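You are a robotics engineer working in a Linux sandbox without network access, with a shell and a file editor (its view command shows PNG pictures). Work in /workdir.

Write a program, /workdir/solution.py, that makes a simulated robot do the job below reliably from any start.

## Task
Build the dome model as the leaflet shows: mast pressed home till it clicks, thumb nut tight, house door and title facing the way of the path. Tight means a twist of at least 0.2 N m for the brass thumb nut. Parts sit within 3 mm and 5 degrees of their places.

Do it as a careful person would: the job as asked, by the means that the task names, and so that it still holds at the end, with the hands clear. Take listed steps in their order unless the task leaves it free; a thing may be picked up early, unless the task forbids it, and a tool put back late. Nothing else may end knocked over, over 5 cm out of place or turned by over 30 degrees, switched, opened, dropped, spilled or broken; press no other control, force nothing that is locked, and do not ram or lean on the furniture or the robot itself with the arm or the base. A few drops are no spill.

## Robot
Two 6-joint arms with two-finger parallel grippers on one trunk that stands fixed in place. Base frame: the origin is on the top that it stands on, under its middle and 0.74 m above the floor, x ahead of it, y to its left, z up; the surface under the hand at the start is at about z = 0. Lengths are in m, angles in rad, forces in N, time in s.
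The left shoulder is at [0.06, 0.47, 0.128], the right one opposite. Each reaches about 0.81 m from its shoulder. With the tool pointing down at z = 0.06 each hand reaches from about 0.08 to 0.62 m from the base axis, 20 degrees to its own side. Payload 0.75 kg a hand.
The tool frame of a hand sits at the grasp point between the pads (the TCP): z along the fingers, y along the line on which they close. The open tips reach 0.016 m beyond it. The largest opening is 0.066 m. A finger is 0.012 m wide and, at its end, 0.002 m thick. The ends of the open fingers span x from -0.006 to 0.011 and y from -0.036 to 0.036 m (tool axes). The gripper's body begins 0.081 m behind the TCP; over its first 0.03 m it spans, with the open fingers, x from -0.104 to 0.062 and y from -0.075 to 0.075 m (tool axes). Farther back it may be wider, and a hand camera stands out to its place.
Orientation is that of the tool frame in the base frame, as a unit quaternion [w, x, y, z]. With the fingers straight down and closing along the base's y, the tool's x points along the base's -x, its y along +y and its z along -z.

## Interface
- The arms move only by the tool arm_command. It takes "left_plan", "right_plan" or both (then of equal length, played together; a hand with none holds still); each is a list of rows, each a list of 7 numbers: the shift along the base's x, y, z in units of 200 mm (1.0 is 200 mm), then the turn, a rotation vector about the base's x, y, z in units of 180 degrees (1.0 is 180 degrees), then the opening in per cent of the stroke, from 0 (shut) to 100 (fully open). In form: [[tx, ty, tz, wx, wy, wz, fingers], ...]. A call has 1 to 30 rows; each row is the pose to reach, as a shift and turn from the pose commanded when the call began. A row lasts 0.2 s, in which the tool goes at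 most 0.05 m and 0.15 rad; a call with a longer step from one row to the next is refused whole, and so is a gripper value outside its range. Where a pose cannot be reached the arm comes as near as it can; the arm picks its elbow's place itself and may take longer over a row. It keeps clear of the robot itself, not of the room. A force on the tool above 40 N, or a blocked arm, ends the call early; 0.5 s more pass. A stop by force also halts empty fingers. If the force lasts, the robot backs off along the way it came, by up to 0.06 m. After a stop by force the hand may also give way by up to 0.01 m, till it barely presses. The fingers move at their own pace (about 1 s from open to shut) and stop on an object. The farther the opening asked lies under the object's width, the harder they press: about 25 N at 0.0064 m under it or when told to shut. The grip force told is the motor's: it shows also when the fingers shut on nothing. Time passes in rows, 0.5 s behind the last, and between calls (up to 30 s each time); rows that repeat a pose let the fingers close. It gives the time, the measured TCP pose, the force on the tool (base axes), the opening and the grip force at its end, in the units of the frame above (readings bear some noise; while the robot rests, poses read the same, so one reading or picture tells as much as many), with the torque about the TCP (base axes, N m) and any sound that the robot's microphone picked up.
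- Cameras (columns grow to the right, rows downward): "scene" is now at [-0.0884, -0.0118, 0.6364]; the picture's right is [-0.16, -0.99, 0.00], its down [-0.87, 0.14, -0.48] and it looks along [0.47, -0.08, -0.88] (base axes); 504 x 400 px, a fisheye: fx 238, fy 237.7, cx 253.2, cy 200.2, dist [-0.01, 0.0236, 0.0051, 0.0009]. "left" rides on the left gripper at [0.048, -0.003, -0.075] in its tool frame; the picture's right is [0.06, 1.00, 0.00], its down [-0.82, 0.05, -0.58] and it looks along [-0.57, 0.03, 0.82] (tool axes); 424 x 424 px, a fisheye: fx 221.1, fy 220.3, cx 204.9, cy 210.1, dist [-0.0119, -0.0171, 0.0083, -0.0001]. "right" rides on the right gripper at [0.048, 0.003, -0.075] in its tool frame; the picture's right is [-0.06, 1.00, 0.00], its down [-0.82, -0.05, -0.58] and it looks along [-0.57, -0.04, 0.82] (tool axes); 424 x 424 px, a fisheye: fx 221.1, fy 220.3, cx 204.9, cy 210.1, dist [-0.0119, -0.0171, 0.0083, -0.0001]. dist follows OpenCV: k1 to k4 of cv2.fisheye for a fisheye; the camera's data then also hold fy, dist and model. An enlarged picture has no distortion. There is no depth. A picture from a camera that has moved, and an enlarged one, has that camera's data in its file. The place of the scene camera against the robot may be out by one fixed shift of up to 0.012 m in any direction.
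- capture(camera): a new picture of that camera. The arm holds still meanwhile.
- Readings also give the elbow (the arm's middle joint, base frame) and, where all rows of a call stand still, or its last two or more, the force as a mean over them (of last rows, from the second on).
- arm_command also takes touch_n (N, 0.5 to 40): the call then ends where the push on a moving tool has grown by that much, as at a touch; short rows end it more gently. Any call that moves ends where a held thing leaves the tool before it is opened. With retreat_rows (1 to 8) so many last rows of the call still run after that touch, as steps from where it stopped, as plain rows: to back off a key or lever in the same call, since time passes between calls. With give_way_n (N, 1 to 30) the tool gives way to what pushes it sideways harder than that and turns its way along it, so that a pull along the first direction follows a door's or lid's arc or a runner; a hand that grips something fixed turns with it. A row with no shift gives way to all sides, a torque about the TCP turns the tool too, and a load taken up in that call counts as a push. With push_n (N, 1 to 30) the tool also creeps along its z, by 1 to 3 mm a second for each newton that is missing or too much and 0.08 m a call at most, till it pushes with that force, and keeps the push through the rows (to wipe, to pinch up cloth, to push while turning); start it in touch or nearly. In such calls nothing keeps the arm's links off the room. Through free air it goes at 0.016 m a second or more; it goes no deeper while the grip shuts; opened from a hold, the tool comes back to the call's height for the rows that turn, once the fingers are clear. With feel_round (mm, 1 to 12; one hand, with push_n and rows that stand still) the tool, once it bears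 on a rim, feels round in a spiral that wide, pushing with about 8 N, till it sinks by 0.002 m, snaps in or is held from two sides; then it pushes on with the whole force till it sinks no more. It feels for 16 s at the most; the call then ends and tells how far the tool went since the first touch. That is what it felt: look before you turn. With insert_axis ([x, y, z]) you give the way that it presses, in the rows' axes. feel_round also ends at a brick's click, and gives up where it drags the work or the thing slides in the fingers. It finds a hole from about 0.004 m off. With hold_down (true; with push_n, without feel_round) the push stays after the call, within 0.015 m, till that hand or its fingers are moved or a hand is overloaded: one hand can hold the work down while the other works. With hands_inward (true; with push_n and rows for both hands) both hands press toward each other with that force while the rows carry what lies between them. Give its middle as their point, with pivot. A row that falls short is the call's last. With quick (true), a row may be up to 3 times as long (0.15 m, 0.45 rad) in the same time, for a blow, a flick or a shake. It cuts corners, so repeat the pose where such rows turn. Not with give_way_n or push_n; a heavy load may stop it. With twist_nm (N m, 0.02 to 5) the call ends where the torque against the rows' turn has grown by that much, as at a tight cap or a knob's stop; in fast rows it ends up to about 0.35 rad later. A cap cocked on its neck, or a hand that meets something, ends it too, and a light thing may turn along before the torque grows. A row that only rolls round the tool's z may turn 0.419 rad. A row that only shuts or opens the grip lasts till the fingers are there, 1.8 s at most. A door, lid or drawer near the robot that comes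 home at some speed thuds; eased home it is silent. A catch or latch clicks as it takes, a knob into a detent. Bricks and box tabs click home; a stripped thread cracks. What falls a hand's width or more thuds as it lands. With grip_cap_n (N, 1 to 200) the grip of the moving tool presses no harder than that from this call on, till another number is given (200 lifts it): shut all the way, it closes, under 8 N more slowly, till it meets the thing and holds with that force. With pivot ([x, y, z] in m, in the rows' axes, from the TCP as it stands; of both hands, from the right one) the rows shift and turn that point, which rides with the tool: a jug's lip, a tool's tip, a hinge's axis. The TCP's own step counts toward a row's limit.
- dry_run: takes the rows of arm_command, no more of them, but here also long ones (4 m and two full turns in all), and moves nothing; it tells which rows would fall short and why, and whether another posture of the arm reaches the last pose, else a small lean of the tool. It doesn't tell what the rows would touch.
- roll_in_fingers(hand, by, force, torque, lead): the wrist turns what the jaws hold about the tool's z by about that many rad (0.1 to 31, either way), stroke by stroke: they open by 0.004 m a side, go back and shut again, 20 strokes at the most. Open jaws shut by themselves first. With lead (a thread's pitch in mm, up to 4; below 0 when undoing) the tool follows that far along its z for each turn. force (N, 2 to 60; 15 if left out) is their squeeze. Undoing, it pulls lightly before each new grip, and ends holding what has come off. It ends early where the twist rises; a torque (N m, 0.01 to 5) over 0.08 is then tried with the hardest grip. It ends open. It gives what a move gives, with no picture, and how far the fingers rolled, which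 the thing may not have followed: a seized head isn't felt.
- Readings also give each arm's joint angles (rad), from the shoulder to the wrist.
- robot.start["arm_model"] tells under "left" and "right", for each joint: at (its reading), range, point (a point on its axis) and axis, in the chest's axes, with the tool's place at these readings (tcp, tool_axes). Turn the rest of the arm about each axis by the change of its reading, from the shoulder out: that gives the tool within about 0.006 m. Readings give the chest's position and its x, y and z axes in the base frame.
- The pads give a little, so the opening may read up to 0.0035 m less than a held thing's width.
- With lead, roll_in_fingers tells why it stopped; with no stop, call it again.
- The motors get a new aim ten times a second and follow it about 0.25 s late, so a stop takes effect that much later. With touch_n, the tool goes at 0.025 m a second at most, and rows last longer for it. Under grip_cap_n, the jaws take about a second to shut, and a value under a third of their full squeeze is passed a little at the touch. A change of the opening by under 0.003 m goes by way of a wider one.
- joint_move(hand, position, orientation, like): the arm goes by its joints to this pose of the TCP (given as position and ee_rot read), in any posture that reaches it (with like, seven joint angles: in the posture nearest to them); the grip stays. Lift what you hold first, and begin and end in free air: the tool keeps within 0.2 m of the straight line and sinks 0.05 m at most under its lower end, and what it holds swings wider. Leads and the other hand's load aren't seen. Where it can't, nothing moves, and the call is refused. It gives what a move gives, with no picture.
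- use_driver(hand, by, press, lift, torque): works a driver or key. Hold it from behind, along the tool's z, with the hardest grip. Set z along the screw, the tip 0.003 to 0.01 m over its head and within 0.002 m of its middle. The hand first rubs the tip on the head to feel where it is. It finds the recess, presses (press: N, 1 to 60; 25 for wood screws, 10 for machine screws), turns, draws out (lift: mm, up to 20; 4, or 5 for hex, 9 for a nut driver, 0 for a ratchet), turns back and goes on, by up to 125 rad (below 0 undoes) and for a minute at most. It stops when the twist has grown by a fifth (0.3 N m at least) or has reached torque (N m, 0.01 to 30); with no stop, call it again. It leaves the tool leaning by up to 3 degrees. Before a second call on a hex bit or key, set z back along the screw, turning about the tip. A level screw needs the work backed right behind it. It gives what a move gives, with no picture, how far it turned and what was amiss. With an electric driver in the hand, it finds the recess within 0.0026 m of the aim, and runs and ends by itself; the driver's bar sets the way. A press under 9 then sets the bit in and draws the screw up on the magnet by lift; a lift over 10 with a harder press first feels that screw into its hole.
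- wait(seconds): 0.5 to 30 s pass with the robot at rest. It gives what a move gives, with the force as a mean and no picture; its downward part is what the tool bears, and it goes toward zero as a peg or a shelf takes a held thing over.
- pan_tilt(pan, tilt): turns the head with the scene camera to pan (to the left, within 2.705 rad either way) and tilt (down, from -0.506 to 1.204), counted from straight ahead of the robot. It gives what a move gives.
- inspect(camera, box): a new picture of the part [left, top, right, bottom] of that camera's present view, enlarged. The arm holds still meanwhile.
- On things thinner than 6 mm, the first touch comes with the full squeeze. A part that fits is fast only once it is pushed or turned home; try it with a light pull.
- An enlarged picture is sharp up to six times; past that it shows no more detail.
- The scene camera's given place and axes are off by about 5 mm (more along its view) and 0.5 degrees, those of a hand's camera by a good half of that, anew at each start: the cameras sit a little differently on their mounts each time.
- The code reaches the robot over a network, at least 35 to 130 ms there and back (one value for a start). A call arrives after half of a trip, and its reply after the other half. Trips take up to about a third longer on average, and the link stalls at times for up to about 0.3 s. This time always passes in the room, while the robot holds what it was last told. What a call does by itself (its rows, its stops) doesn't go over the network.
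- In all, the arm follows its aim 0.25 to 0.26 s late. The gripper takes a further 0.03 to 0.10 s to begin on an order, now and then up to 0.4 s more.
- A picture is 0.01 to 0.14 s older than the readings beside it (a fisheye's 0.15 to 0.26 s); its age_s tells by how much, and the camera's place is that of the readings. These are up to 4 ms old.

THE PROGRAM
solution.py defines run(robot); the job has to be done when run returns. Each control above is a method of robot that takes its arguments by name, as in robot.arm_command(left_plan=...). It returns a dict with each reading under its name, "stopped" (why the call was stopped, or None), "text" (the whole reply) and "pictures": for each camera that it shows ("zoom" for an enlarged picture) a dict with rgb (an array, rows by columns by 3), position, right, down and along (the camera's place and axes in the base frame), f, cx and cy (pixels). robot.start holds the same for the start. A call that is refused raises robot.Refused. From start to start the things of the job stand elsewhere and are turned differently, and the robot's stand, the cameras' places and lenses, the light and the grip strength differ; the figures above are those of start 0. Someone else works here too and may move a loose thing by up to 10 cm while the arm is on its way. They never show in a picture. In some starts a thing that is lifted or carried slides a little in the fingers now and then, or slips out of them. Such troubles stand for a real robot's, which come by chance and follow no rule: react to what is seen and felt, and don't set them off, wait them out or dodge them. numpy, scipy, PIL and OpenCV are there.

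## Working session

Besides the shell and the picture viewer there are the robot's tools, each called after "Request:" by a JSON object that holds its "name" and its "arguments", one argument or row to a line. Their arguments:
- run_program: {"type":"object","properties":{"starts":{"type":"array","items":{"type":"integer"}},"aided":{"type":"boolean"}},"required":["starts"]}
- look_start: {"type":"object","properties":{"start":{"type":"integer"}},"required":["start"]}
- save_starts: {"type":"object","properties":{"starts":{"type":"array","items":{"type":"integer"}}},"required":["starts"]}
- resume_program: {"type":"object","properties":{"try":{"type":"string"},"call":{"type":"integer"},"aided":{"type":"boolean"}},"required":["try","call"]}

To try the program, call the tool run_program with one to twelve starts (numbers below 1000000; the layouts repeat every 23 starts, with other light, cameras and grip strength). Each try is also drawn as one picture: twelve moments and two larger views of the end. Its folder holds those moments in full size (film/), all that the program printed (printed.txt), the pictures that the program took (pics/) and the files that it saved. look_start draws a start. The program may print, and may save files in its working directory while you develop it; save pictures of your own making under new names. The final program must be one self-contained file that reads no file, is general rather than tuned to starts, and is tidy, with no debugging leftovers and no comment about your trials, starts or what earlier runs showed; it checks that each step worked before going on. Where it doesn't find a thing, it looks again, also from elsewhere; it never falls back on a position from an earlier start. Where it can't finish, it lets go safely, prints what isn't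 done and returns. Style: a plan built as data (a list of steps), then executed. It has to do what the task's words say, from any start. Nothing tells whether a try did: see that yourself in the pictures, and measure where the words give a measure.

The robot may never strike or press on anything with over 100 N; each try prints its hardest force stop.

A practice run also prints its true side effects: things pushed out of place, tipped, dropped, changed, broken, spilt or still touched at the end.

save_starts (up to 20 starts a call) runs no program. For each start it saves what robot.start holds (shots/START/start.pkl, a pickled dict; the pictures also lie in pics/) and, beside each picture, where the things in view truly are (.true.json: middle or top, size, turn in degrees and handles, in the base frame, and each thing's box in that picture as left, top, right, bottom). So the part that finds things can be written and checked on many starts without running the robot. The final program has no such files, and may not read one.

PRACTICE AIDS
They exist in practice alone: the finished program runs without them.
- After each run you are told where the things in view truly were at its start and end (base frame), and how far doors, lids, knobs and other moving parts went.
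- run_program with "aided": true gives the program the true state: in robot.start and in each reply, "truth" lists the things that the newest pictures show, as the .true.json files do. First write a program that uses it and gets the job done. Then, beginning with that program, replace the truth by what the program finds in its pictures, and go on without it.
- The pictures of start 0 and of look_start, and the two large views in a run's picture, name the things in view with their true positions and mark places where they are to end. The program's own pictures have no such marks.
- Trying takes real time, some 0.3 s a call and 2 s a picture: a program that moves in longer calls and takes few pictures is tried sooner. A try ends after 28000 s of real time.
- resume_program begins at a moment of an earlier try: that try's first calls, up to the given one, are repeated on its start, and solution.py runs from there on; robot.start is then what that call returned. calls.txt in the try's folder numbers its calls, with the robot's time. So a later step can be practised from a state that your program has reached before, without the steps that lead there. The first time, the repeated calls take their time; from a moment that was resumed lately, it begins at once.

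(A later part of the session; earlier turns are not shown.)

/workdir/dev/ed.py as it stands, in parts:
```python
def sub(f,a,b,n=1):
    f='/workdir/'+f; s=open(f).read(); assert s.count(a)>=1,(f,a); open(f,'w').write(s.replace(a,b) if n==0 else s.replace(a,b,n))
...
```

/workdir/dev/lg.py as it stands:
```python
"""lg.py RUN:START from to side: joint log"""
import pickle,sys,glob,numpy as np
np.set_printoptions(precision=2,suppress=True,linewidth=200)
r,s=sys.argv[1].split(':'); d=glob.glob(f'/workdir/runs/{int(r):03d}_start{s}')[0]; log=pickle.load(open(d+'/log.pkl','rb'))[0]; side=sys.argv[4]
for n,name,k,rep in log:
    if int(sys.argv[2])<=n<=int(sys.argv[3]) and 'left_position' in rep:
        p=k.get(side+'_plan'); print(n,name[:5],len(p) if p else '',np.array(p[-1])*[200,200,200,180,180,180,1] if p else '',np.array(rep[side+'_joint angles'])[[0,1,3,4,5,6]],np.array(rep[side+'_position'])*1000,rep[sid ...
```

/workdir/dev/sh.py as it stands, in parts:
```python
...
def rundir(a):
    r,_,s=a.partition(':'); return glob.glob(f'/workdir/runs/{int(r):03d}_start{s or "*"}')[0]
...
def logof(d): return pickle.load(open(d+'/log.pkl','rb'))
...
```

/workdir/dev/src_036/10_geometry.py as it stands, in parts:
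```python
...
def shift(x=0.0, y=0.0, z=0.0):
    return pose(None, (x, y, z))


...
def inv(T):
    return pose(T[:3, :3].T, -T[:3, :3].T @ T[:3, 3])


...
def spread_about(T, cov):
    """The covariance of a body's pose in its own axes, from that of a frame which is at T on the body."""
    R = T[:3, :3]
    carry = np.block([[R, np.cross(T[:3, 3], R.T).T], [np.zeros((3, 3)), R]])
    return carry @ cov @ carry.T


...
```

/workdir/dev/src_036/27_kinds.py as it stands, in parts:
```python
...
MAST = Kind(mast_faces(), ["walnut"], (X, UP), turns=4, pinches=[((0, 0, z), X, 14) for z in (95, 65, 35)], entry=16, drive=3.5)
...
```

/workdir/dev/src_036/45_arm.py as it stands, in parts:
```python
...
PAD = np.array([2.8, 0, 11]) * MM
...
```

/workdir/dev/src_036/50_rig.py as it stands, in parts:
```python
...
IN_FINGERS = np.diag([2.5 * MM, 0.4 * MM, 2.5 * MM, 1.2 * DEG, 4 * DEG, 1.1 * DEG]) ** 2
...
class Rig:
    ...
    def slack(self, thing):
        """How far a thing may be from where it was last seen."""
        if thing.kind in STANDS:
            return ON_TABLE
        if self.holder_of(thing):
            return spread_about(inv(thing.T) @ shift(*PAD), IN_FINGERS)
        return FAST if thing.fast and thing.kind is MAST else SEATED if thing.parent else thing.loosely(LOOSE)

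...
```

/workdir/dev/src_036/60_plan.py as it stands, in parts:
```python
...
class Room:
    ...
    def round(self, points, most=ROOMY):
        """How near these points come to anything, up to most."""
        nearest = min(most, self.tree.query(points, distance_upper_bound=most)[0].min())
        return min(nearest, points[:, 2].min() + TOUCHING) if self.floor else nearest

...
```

View /workdir/v/a.png

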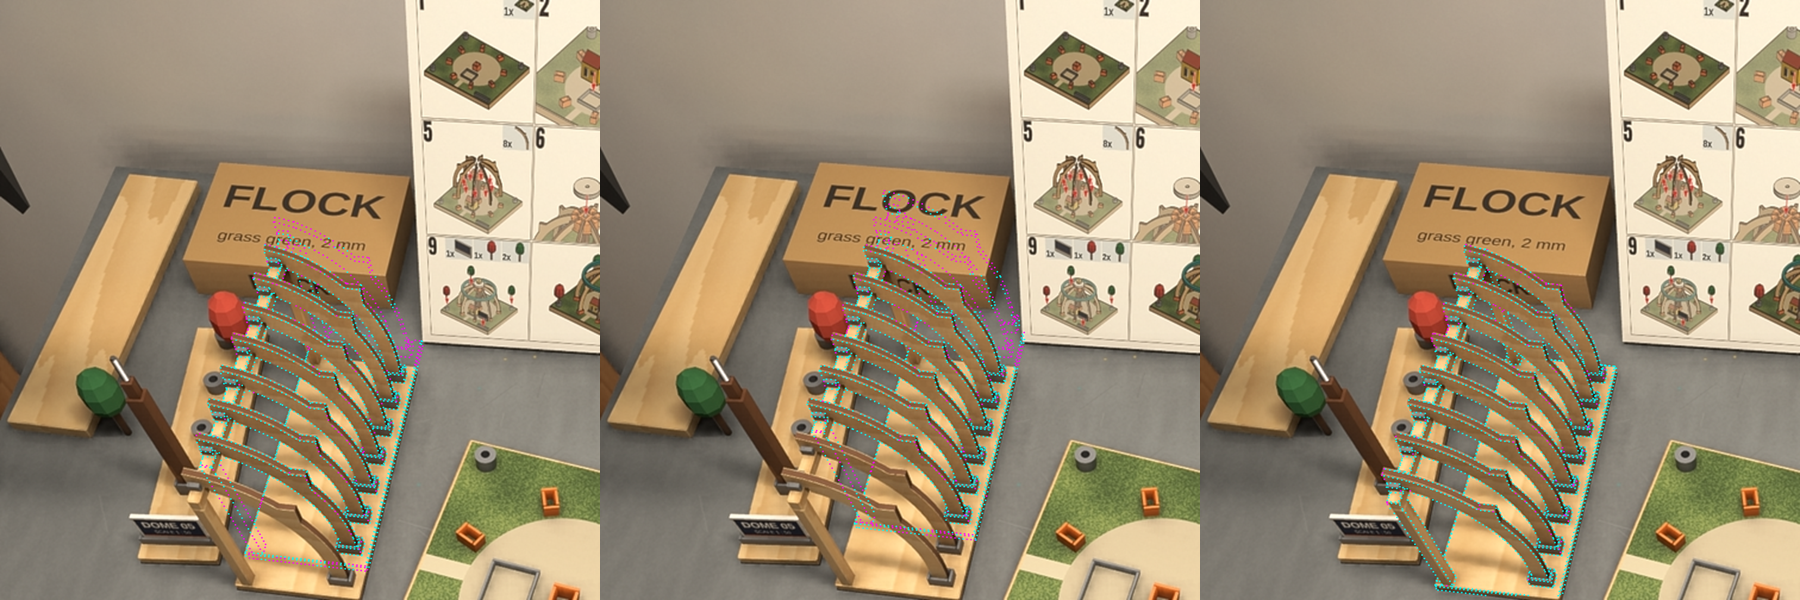

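```bash
cd /workdir/dev; python sh.py 36:64 600 f144 f176 && cat > an64.py <<'E'
from sh import *
for a in sys.argv[1:]:
    d=rundir(a); L,F,_=logof(d); out=[]
    for f in F:
        p=f['parents']['mast'][0]
        if p and p.endswith('hand') and 'mast' in f['wanted']:
            T=inv(f['hands'][p.startswith('right')][0])@f['poses']['mast']
            y=T[1,:3]; out.append((max(f['ns']),round((np.degrees(np.arctan2(y[1],y[0]))+45)%90-45,1),round(np.degrees(np.arcsin(y[2])),1)))
    print(a,' '.join(f'{n}:{y}/{t}' for n,y,t in out[:40]))
E
python an64.py 36:{64,56,32,49,34,36,38,41,47,48,53,66}
```

```text
36:64 144:-2.0/0.2 148:-3.5/0.3 159:-5.0/0.8 164:-7.4/0.5 176:-9.7/1.1 181:-11.9/0.8 193:-14.5/1.3 215:-13.9/0.8 219:-13.3/0.8 229:-15.3/1.3 234:-14.5/0.6 245:-16.8/1.4 250:-16.8/0.9 262:-19.2/1.8 285:-20.3/0.2 289:-20.8/-0.2 299:-22.2/-0.9 304:-24.0/-0.8 312:-25.8/-2.1 317:-28.0/-1.7 326:-30.1/-2.1 348:-30.1/-1.5 352:-30.2/-1.5 361:-30.3/-1.3 366:-30.5/-1.1 377:-30.6/-0.8 382:-30.8/-1.1 392:-31.0/-1.4 412:-30.8/-1.0 416:-30.9/-0.9 427:-30.8/1.4 432:-30.9/0.9 442:-30.9/2.2 447:-30.9/1.3 457:-30.9/2.8 465:-31.2/1.1 469:-31.5/1.0 479:-31.6/0.7 484:-32.0/0.2 494:-32.1/0.4
36:56 118:-0.1/-0.1 122:-0.0/-0.1 140:0.2/0.5
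36:32 107:-1.1/-0.2 111:-0.8/-0.2 127:-0.2/-0.2
36:49 125:-0.3/-0.1 129:-0.3/-0.1 147:-0.2/0.4
36:34 150:0.2/-0.2 154:0.1/-0.1 164:-0.0/-0.2 169:0.1/-0.3 185:-0.2/-0.1
36:36 112:0.1/-0.1 116:-0.0/-0.1 133:-0.9/0.3
36:38 110:-0.1/-0.4 114:-0.2/-0.3 129:-0.2/0.1
36:41 148:-1.2/0.2 152:-0.8/0.3 169:-0.8/0.6
36:47 109:0.6/-0.0 113:0.8/-0.0 126:0.7/-0.1
36:48 110:-0.0/-0.3 114:-0.1/-0.3 128:0.2/-0.3
36:53 112:0.1/-0.1 116:0.1/-0.1 132:0.2/-0.1
36:66 128:-0.1/-0.4 132:0.2/-0.3 150:0.5/-0.2
```

View /workdir/v/a.png

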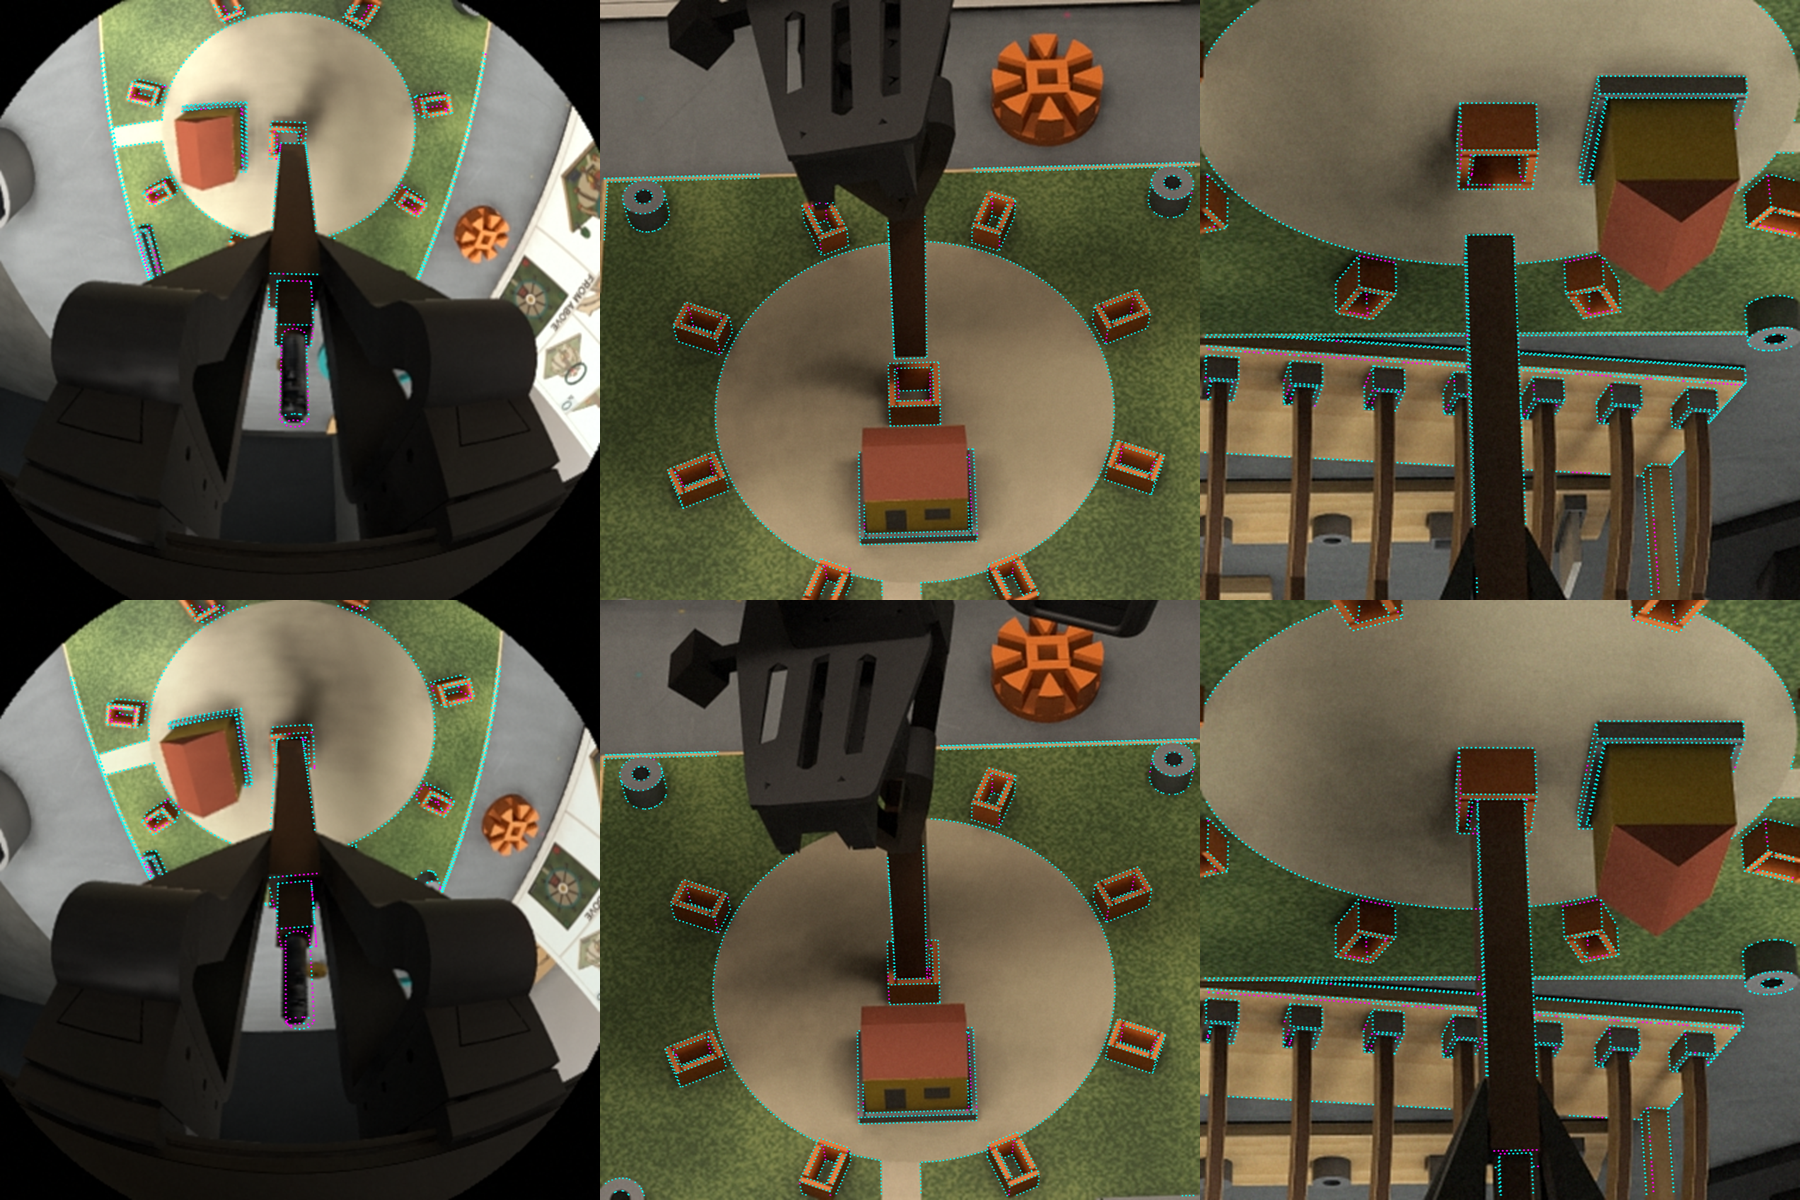

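```bash
cd /workdir/dev; python - <<'E'
from ed import *
sub('src/50_rig.py','''        """How far a thing may be from where it was last seen."""
''','''        """How far a thing may be from where it was last seen; the pads square the mast better than its outline tells."""
''')
sub('src/50_rig.py','''            return spread_about(inv(thing.T) @ shift(*PAD), IN_FINGERS)
''','''            squared = np.diag([1] * 5 + [0.2 if thing.kind is MAST else 1])
            return squared @ spread_about(inv(thing.T) @ shift(*PAD), IN_FINGERS) @ squared
''')
E
sed -n 40,125p ../src/10_geometry.py | grep -A8 "def spread"; awk -F'[][ ]' '$2>=755 && $2<=850' ../runs/036_start41/trace.txt | grep -E "pull|TROUBLE|slides|plan |shut|>>|near" | cut -c1-260; python lg.py 36:41 1345 1360 right | cut -c1-200; grep " wring" ../runs/036_start41/trace.txt | tr -s ' ' | tail -10; python - <<'E'
from sh import *
L=logof(rundir('36:41'))[0]
for n,name,k,r in L:
    if 'twist_nm' in k: print(n,r['stopped'] and 'stop',r['right_moment'],r['right_finger_gap'],r['right_joint angles'][-1],[x[3]['right_moment'] for x in L[n-6:n-1] if 'right_moment' in x[3]],[x[3]['right_finger_gap'] for x in L[n-6:n-1] if 'right_moment' in x[3]])
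E
```

```text
def spread(xy, z, tilt, yaw):
    """The covariance of a pose in its own axes, from standard deviations in mm and degrees."""
    return np.diag([xy * MM, xy * MM, z * MM, tilt * DEG, tilt * DEG, yaw * DEG]) ** 2


def spread_about(T, cov):
    """The covariance of a body's pose in its own axes, from that of a frame which is at T on the body."""
    R = T[:3, :3]
    carry = np.block([[R, np.cross(T[:3, 3], R.T).T], [np.zeros((3, 3)), R]])
    return carry @ cov @ carry.T


def ball(centre, radius):
    return centre + radius * np.vstack([np.eye(3), -np.eye(3)])
[755 900s] plan nut inf []
[755 900s] TROUBLE no grasp takes the nut to its place
[765 900s] plan nut inf []
[765 900s] plan nut 1.62 [(0, 'r', 38, 0), (1, 'r', 38, 0)]
[765 900s] plan nut inf []
[767 900s] plan nut 6.46 [(0, 'r', 38, 0), (4, 'r', 38, 0), (4, 'l', 0, 0), (1, 'l', 0, 0)]
[767 900s] plan nut 0.88 [(0, 'r', 38, 0), (1, 'r', 38, 0)]
[767 900s] plan nut 1.43 [(0, 'r', 38, 0), (1, 'r', 38, 0)]
[767 900s] plan nut inf []
[769 900s] plan nut 6.26 [(0, 'r', 38, 0), (4, 'r', 38, 0), (4, 'l', 0, 0), (1, 'l', 0, 0)]
[769 900s] plan nut 0.84 [(0, 'r', 38, 0), (1, 'r', 38, 0)]
[769 900s] plan nut 1.28 [(0, 'r', 38, 0), (1, 'r', 38, 0)]
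[775 900s] plan nut 6.23 [(0, 'r', 38, 0), (4, 'r', 38, 0), (4, 'l', 0, 0), (1, 'l', 0, 0)]
[775 900s] plan nut 0.84 [(0, 'r', 38, 0), (1, 'r', 38, 0)]
[775 900s] slides [(np.float64(2.1), 'board', array([-17.2, -16.8,  -0. ]), 'left'), (np.float64(2.5), 'board', array([-22.9, -22.4,  -0. ]), 'left'), (np.float64(2.8), 'board', array([ 16.8, -17.2,   0. ]), 'right')]
[794 938s] near board [-1.   0.4  0.2 -0.  -0.3  0.1]
[795 940s] shut board 19.7 [0]
[796 941s]    pull [-7.2 -7.  -0. ] [-0.2  0.1  0. ] [-0.4, 3.5, 5.8]
[797 942s]    pull [-14.2 -14.   -0. ] [-0.3  0.2 -0. ] [4.2, 5.4, 5.2]
[798 943s]    pull [-21.3 -21.1  -0. ] [-0.5  0.  -0. ] [7.1, 5.6, 6.8]
[799 944s]    pull [-28.3 -28.2  -0. ] [-1.6 -0.8 -0. ] [7.6, 8.1, 5.2]
[800 945s]    pull [-35.3 -35.4  -0.1] [-8.  -9.4 -0. ] [7.1, 5.8, 0.3]
[801 946s]    pull [-43.1 -41.7  -0.1] [-27.  -28.6  -0. ] [2.9, 0.6, 0.3]
[802 947s]    >> arm_command stopped in row 1 (left hand): the held thing left the tool; the commanded pose is now the measured one
[802 947s] TROUBLE the left arm was stopped: stopped in row 1 (left hand): the held thing left the tool; the commanded pose is now the measured one
[818 960s] plan nut 1.4 [(0, 'r', 38, 0), (1, 'r', 38, 0)]
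[836 980s] near nut [ 0.1  0.4  0.3 -0.1  0.3 -0.2]
[837 981s] shut nut 26.5 [0]
[838 983s] plan nut 1.05 [(0, 'r', 76, 0), (1, 'r', 76, 0)]
1345 arm_c 1 [ 0.35 -0.03 -3.   -0.   -0.    0.   60.61] [ 1.13  0.59  0.82 -0.02  1.69 -2.6 ] [286.7  -0.2 192.1] [4.2, 9.0, 3.8] 0.0403
1346 arm_c 1 [ 0.36 -0.39 -3.   -0.   -0.    0.   60.61] [ 1.13  0.59  0.84 -0.02  1.67 -2.6 ] [287.   -0.4 186.8] [4.8, 10.7, 2.2] 0.0403
1347 arm_c 1 [ 0.34 -0.32 -3.   -0.   -0.    0.   60.61] [ 1.13  0.59  0.85 -0.02  1.66 -2.6 ] [287.   -0.6 183.7] [5.4, 10.4, 2.3] 0.0403
1348 arm_c 1 [ 0.33 -0.24 -3.   -0.   -0.    0.   60.61] [ 1.13  0.58  0.87 -0.02  1.65 -2.6 ] [286.7  -0.6 180.6] [4.9, 9.7, 2.3] 0.0403
1349 arm_c 1 [ 0.22 -0.23 -1.85 -0.   -0.    0.   60.61] [ 1.13  0.58  0.89 -0.02  1.64 -2.6 ] [286.5  -1.  178.7] [4.8, 9.7, 2.4] 0.0403
1350 arm_c 3 [0. 0. 0. 0. 0. 0. 0.] [ 1.13  0.58  0.89 -0.02  1.64 -2.6 ] [286.8  -1.3 178.7] [2.7, 5.5, 0.1] 0.0262
1351 arm_c 7 [  0.51   1.08 -12.29  -1.22   0.58   0.     0.  ] [ 1.13  0.58  0.89 -0.02  1.63 -2.6 ] [286.8  -1.4 178.6] [0.2, 0.3, 3.2] 0.0262
1355 arm_c 12 [  0.     0.     0.     1.48   1.31 -34.32   0.  ] [ 1.13  0.58  0.88 -0.02  1.64 -2.01] [285.   -0.5 177.3] [-3.0, -7.2, 0.6] 0.0265
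1356 joint   [ 1.13  0.59  0.88 -0.02  1.64 -2.01] [285.   -0.2 177.2] [0.0, -0.1, 8.9] 0.0265
1357 arm_c 3 [ 0.    0.    0.    0.    0.    0.   60.61] [ 1.13  0.59  0.88 -0.02  1.65 -2.01] [285.3  -2.2 175.6] [-0.7, -1.8, 7.5] 0.0395
1358 arm_c 6 [ 0.02  0.14 36.01  0.    0.   -0.   60.61] [ 1.13  0.64  0.7  -0.02  1.79 -2.01] [285.4  -1.5 203.1] [-3.9, -7.5, -3.9] 0.0403
1359 arm_c 7 [ 0.    0.    0.   -1.65 -1.1  48.26 60.61] [ 1.13  0.64  0.7  -0.03  1.79 -2.85] [285.7  -1.  203.4] [-0.6, -1.4, -0.3] 0.0403
1360 arm_c 5 [  0.     0.     0.     0.49   0.33 -14.31  60.61] [ 1.13  0.64  0.7  -0.02  1.79 -2.61] [285.5   0.4 202.8] [1.8, 4.3, 2.8] 0.0403
[1124 1339s] wring 0.07 [ 7. 0. 1. 6. 3. 6. 4. 11. 17. 13. 13. 12. 8. 4.]
[1156 1374s] wring 0.07 [ 17. 9. 4. 17. 16. 19. 10.]
[1214 1437s] wring 0.07 [ 19. 11. 13. 12. 18. 19. 12.]
[1273 1500s] wring 0.07 [ 19. 14. 11. 7. 18. 24. 17.]
[1329 1562s] wring 0.07 [ 24. 11. 6. 7. 13. 23. 16.]
[1387 1626s] wring 0.07 [ 23. 18. 13. 11. 7. 20. 20.]
[1445 1690s] wring 0.07 [ 20. 18. 11. 15. 3. 22. 22.]
[1505 1756s] wring 0.07 [ 22. 20. 15. 13. 9. 15. 26.]
[1563 1820s] wring 0.07 [ 26. 32. 19. 16. 10. 5. 23.]
[1622 1885s] wring 0.07 [ 32. 14. 23. 19. 19. 9. 5.]
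1182 None [0.12, -0.13, 0.15] 0.026 -2.004 [[-0.05, 0.04, 0.04], [0.0, 0.15, 0.1]] [0.0265, 0.0265]
1241 stop [0.01, 0.09, -0.14] 0.0258 -2.194 [[-0.18, 0.07, 0.01], [0.04, -0.08, 0.01]] [0.0265, 0.0265]
1297 None [-0.11, 0.08, 0.27] 0.0265 -2.0 [[0.06, -0.03, 0.04], [0.14, 0.05, 0.11]] [0.0262, 0.0262]
1355 None [0.24, -0.08, 0.23] 0.0265 -2.009 [[0.15, 0.07, 0.09], [0.18, 0.06, 0.08]] [0.0262, 0.0262]
1413 None [-0.03, 0.07, 0.32] 0.0262 -2.005 [[0.06, 0.02, 0.04], [-0.15, 0.13, 0.08]] [0.026, 0.026]
1472 None [0.16, 0.0, 0.35] 0.026 -2.002 [[-0.07, 0.04, 0.08], [0.1, 0.13, 0.11]] [0.0258, 0.0258]
1531 None [0.18, 0.01, 0.38] 0.026 -2.002 [[-0.08, -0.07, -0.01], [0.18, -0.01, 0.04]] [0.0258, 0.0258]
1590 None [-0.1, -0.05, 0.19] 0.0258 -2.007 [[-0.09, 0.0, -0.02], [-0.11, 0.09, 0.03]] [0.0258, 0.0258]
1647 stop [0.15, 0.03, -0.18] 0.0258 -2.454 [[0.21, 0.07, 0.0], [0.2, 0.04, 0.0]] [0.0262, 0.0262]
```

```bash
cd /workdir/dev; awk -F'[][ ]' '$2>=1500 && $2<=1575' ../runs/036_start66/trace.txt | grep -E "TROUBLE|plan |shut|>>|near|find|check|lowered" | cut -c1-200; echo; awk -F'[][ ]' '$2>=1335 && $2<=1400' ../runs/036_start53/trace.txt | grep -E "TROUBLE|plan |shut|>>|near|find|check|lowered" | cut -c1-200; echo;  awk -F'[][ ]' '$2>=235 && $2<=300' ../runs/036_start66/trace.txt | grep -E "TROUBLE|plan |shut|>>|near|find|fallen|check|lowered|slides" | cut -c1-200 | uniq | head -40; grep "plan rib 1" ../runs/036_start66/trace.txt | uniq | tail -5;  python lg.py 36:66 244 252 right | cut -c1-200
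```

```text
[1511 1651s] lowered red tree -0.2 [ 0.2  0.4 -0.1  0.5]
[1517 1656s] check red tree [-0.2  0.4  0.   0.2]
[1521 1662s] plan green tree 1 1.68 [(0, 'r', 54, 45), (1, 'r', 54, 45)]
[1521 1662s] TROUBLE no clear way for the right arm
[1529 1662s] plan green tree 1 1.67 [(0, 'r', 54, 45), (1, 'r', 54, 45)]
[1529 1662s] TROUBLE no clear way for the right arm
[1537 1662s] plan green tree 1 1.83 [(0, 'r', 55, 45), (1, 'r', 55, 45)]
[1537 1662s] TROUBLE no clear way for the right arm
[1544 1662s] plan green tree 1 1.81 [(0, 'r', 54, 45), (1, 'r', 54, 45)]
[1564 1709s] near green tree 1 [-0.4 -0.1 -0.5 -0.1 -0.  -0.6]
[1565 1710s] shut green tree 1 33.8 [0]
[1566 1712s] plan green tree 1 0.73 [(0, 'r', 76, 45), (1, 'r', 76, 45)]

[1347 1554s] near green tree 1 [-0.3 -0.4  0.1  0.6 -0.6 -0.4]
[1348 1556s] shut green tree 1 33.6 [0]
[1351 1558s] plan green tree 1 6.51 [(0, 'l', 76, 59), (122, 'l', 76, 36), (122, 'r', 52, 45), (1, 'r', 52, 45)]
[1351 1558s] TROUBLE no clear way for the left arm
[1364 1576s] plan green tree 1 6.56 [(0, 'l', 76, 35), (123, 'l', 76, 36), (123, 'r', 52, 45), (1, 'r', 52, 45)]
[1383 1595s] lowered green tree 1 1.7 [ 1.  -0.3 -2.9  0.3]
[1389 1601s] check green tree 1 [ 0.4 -3.4 -2.6  1.5]
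[1395 1613s] plan green tree 1 1.54 [(0, 'r', 52, 45), (1, 'r', 52, 45)]

[245 303s] near rib 1 [-0.3 -0.3  0.5 -0.6 -0.  -0.1]
[246 304s] shut rib 1 5.2 [0]
[247 306s] plan rib 1 0.34 [(0, 'r', 412, 29), (1, 'r', 412, 29)]
[250 314s]    >> arm_command heard: thud | stopped in row 4 (right hand): the held thing left the tool; the commanded pose is now the measured one
[250 314s] TROUBLE the right arm was stopped: stopped in row 4 (right hand): the held thing left the tool; the commanded pose is now the measured one
[269 318s] fallen rib 1 [277.3 -67.1  26.8] [ 0.3  0.9  0.2] 0.88/1.13 628
[269 318s] fallen rib 1 [276.5 -66.3  26.9] [ 0.3 -0.9  0.2] 0.76/1.04 540
[269 318s] fallen rib 1 [266.6 -57.   26. ] [ 0.2 -0.9  0.3] 0.80/0.99 534
[269 318s] fallen rib 1 [277.6 -67.4  26.5] [ 0.3  0.9  0.2] 0.84/0.96 545
[269 318s] fallen rib 1 [ 236.4  197.6   72.3] [-0.  -0.1  1. ] 0.41/0.00 58
[269 318s] plan rib 1 inf []
[269 318s] TROUBLE no grasp takes the rib 1 to its place
[284 318s] plan rib 1 10.97 [(0, 'l', 189, 40), (1, 'l', 189, 72)]
[287 318s] plan rib 1 10.97 [(0, 'l', 189, 40), (1, 'l', 189, 72)]
[247 306s] plan rib 1 0.34 [(0, 'r', 412, 29), (1, 'r', 412, 29)]
[269 318s] plan rib 1 inf []
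[284 318s] plan rib 1 10.97 [(0, 'l', 189, 40), (1, 'l', 189, 72)]
[287 318s] plan rib 1 10.97 [(0, 'l', 189, 40), (1, 'l', 189, 72)]
[309 352s] plan rib 1 2.64 [(0, 'l', 412, 40), (1, 'l', 412, 72)]
244 arm_c 1 [-0.21  1.48 -2.61 -0.    0.   -0.   31.67] [ 1.22  0.82  0.85  0.25  1.   -0.46] [241.9 154.   82.9] [-2.6, -9.5, 0.2] 0.0213
245 arm_c 1 [-0.18  0.87 -1.09 -0.    0.    0.   31.67] [ 1.23  0.83  0.85  0.25  1.   -0.45] [241.1 154.8  82.4] [-3.2, -10.5, -1.0] 0.0213
246 arm_c 3 [0. 0. 0. 0. 0. 0. 0.] [ 1.23  0.83  0.84  0.24  1.   -0.45] [241.6 155.6  81.9] [-3.4, -9.8, -0.1] 0.0052
247 arm_c 8 [-0.67 -0.39 39.89  0.55 -0.19  0.08  0.  ] [ 1.23  0.83  0.76  0.24  1.09 -0.42] [241.  156.2 108.1] [-0.7, -2.5, -2.9] 0.0052
248 arm_c 11 [  55.87 -257.22  186.61   -1.16   -2.78   24.4     0.  ] [ 0.8   0.18  1.15  0.48  1.61 -1.16] [297.6 -91.5 308.3] [4.2, 5.7, 3.0] 0.0052
249 arm_c 11 [ 47.96 -70.93 -80.41   3.58  -0.16   4.89   0.  ] [ 0.56  0.1   1.52  0.58  1.48 -1.61] [ 340.7 -167.7  238.9] [0.2, 0.4, 1.8] 0.0057
250 arm_c 6 [ 47.95  28.03 -91.96  -2.69   1.52  -5.92   0.  ] [ 0.56  0.17  1.52  0.57  1.44 -1.61] [ 353.9 -161.1  209.3] [4.1, 2.4, 0.6] 0.0
251 arm_c 6 [  12.6  -173.69   56.38    3.1     1.12  -15.83  100.  ] [ 0.07 -0.09  1.66  0.62  1.66 -1.72] [ 366.7 -333.5  270.9] [5.3, 1.0, 2.3] 0.066
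252 arm_c 6 [-27.09 -68.68  15.83   1.64   0.13  -7.6  100.  ] [-0.18 -0.21  1.74  0.65  1.77 -1.8 ] [ 341.  -402.5  288.6] [3.7, 1.1, 1.4] 0.066
```

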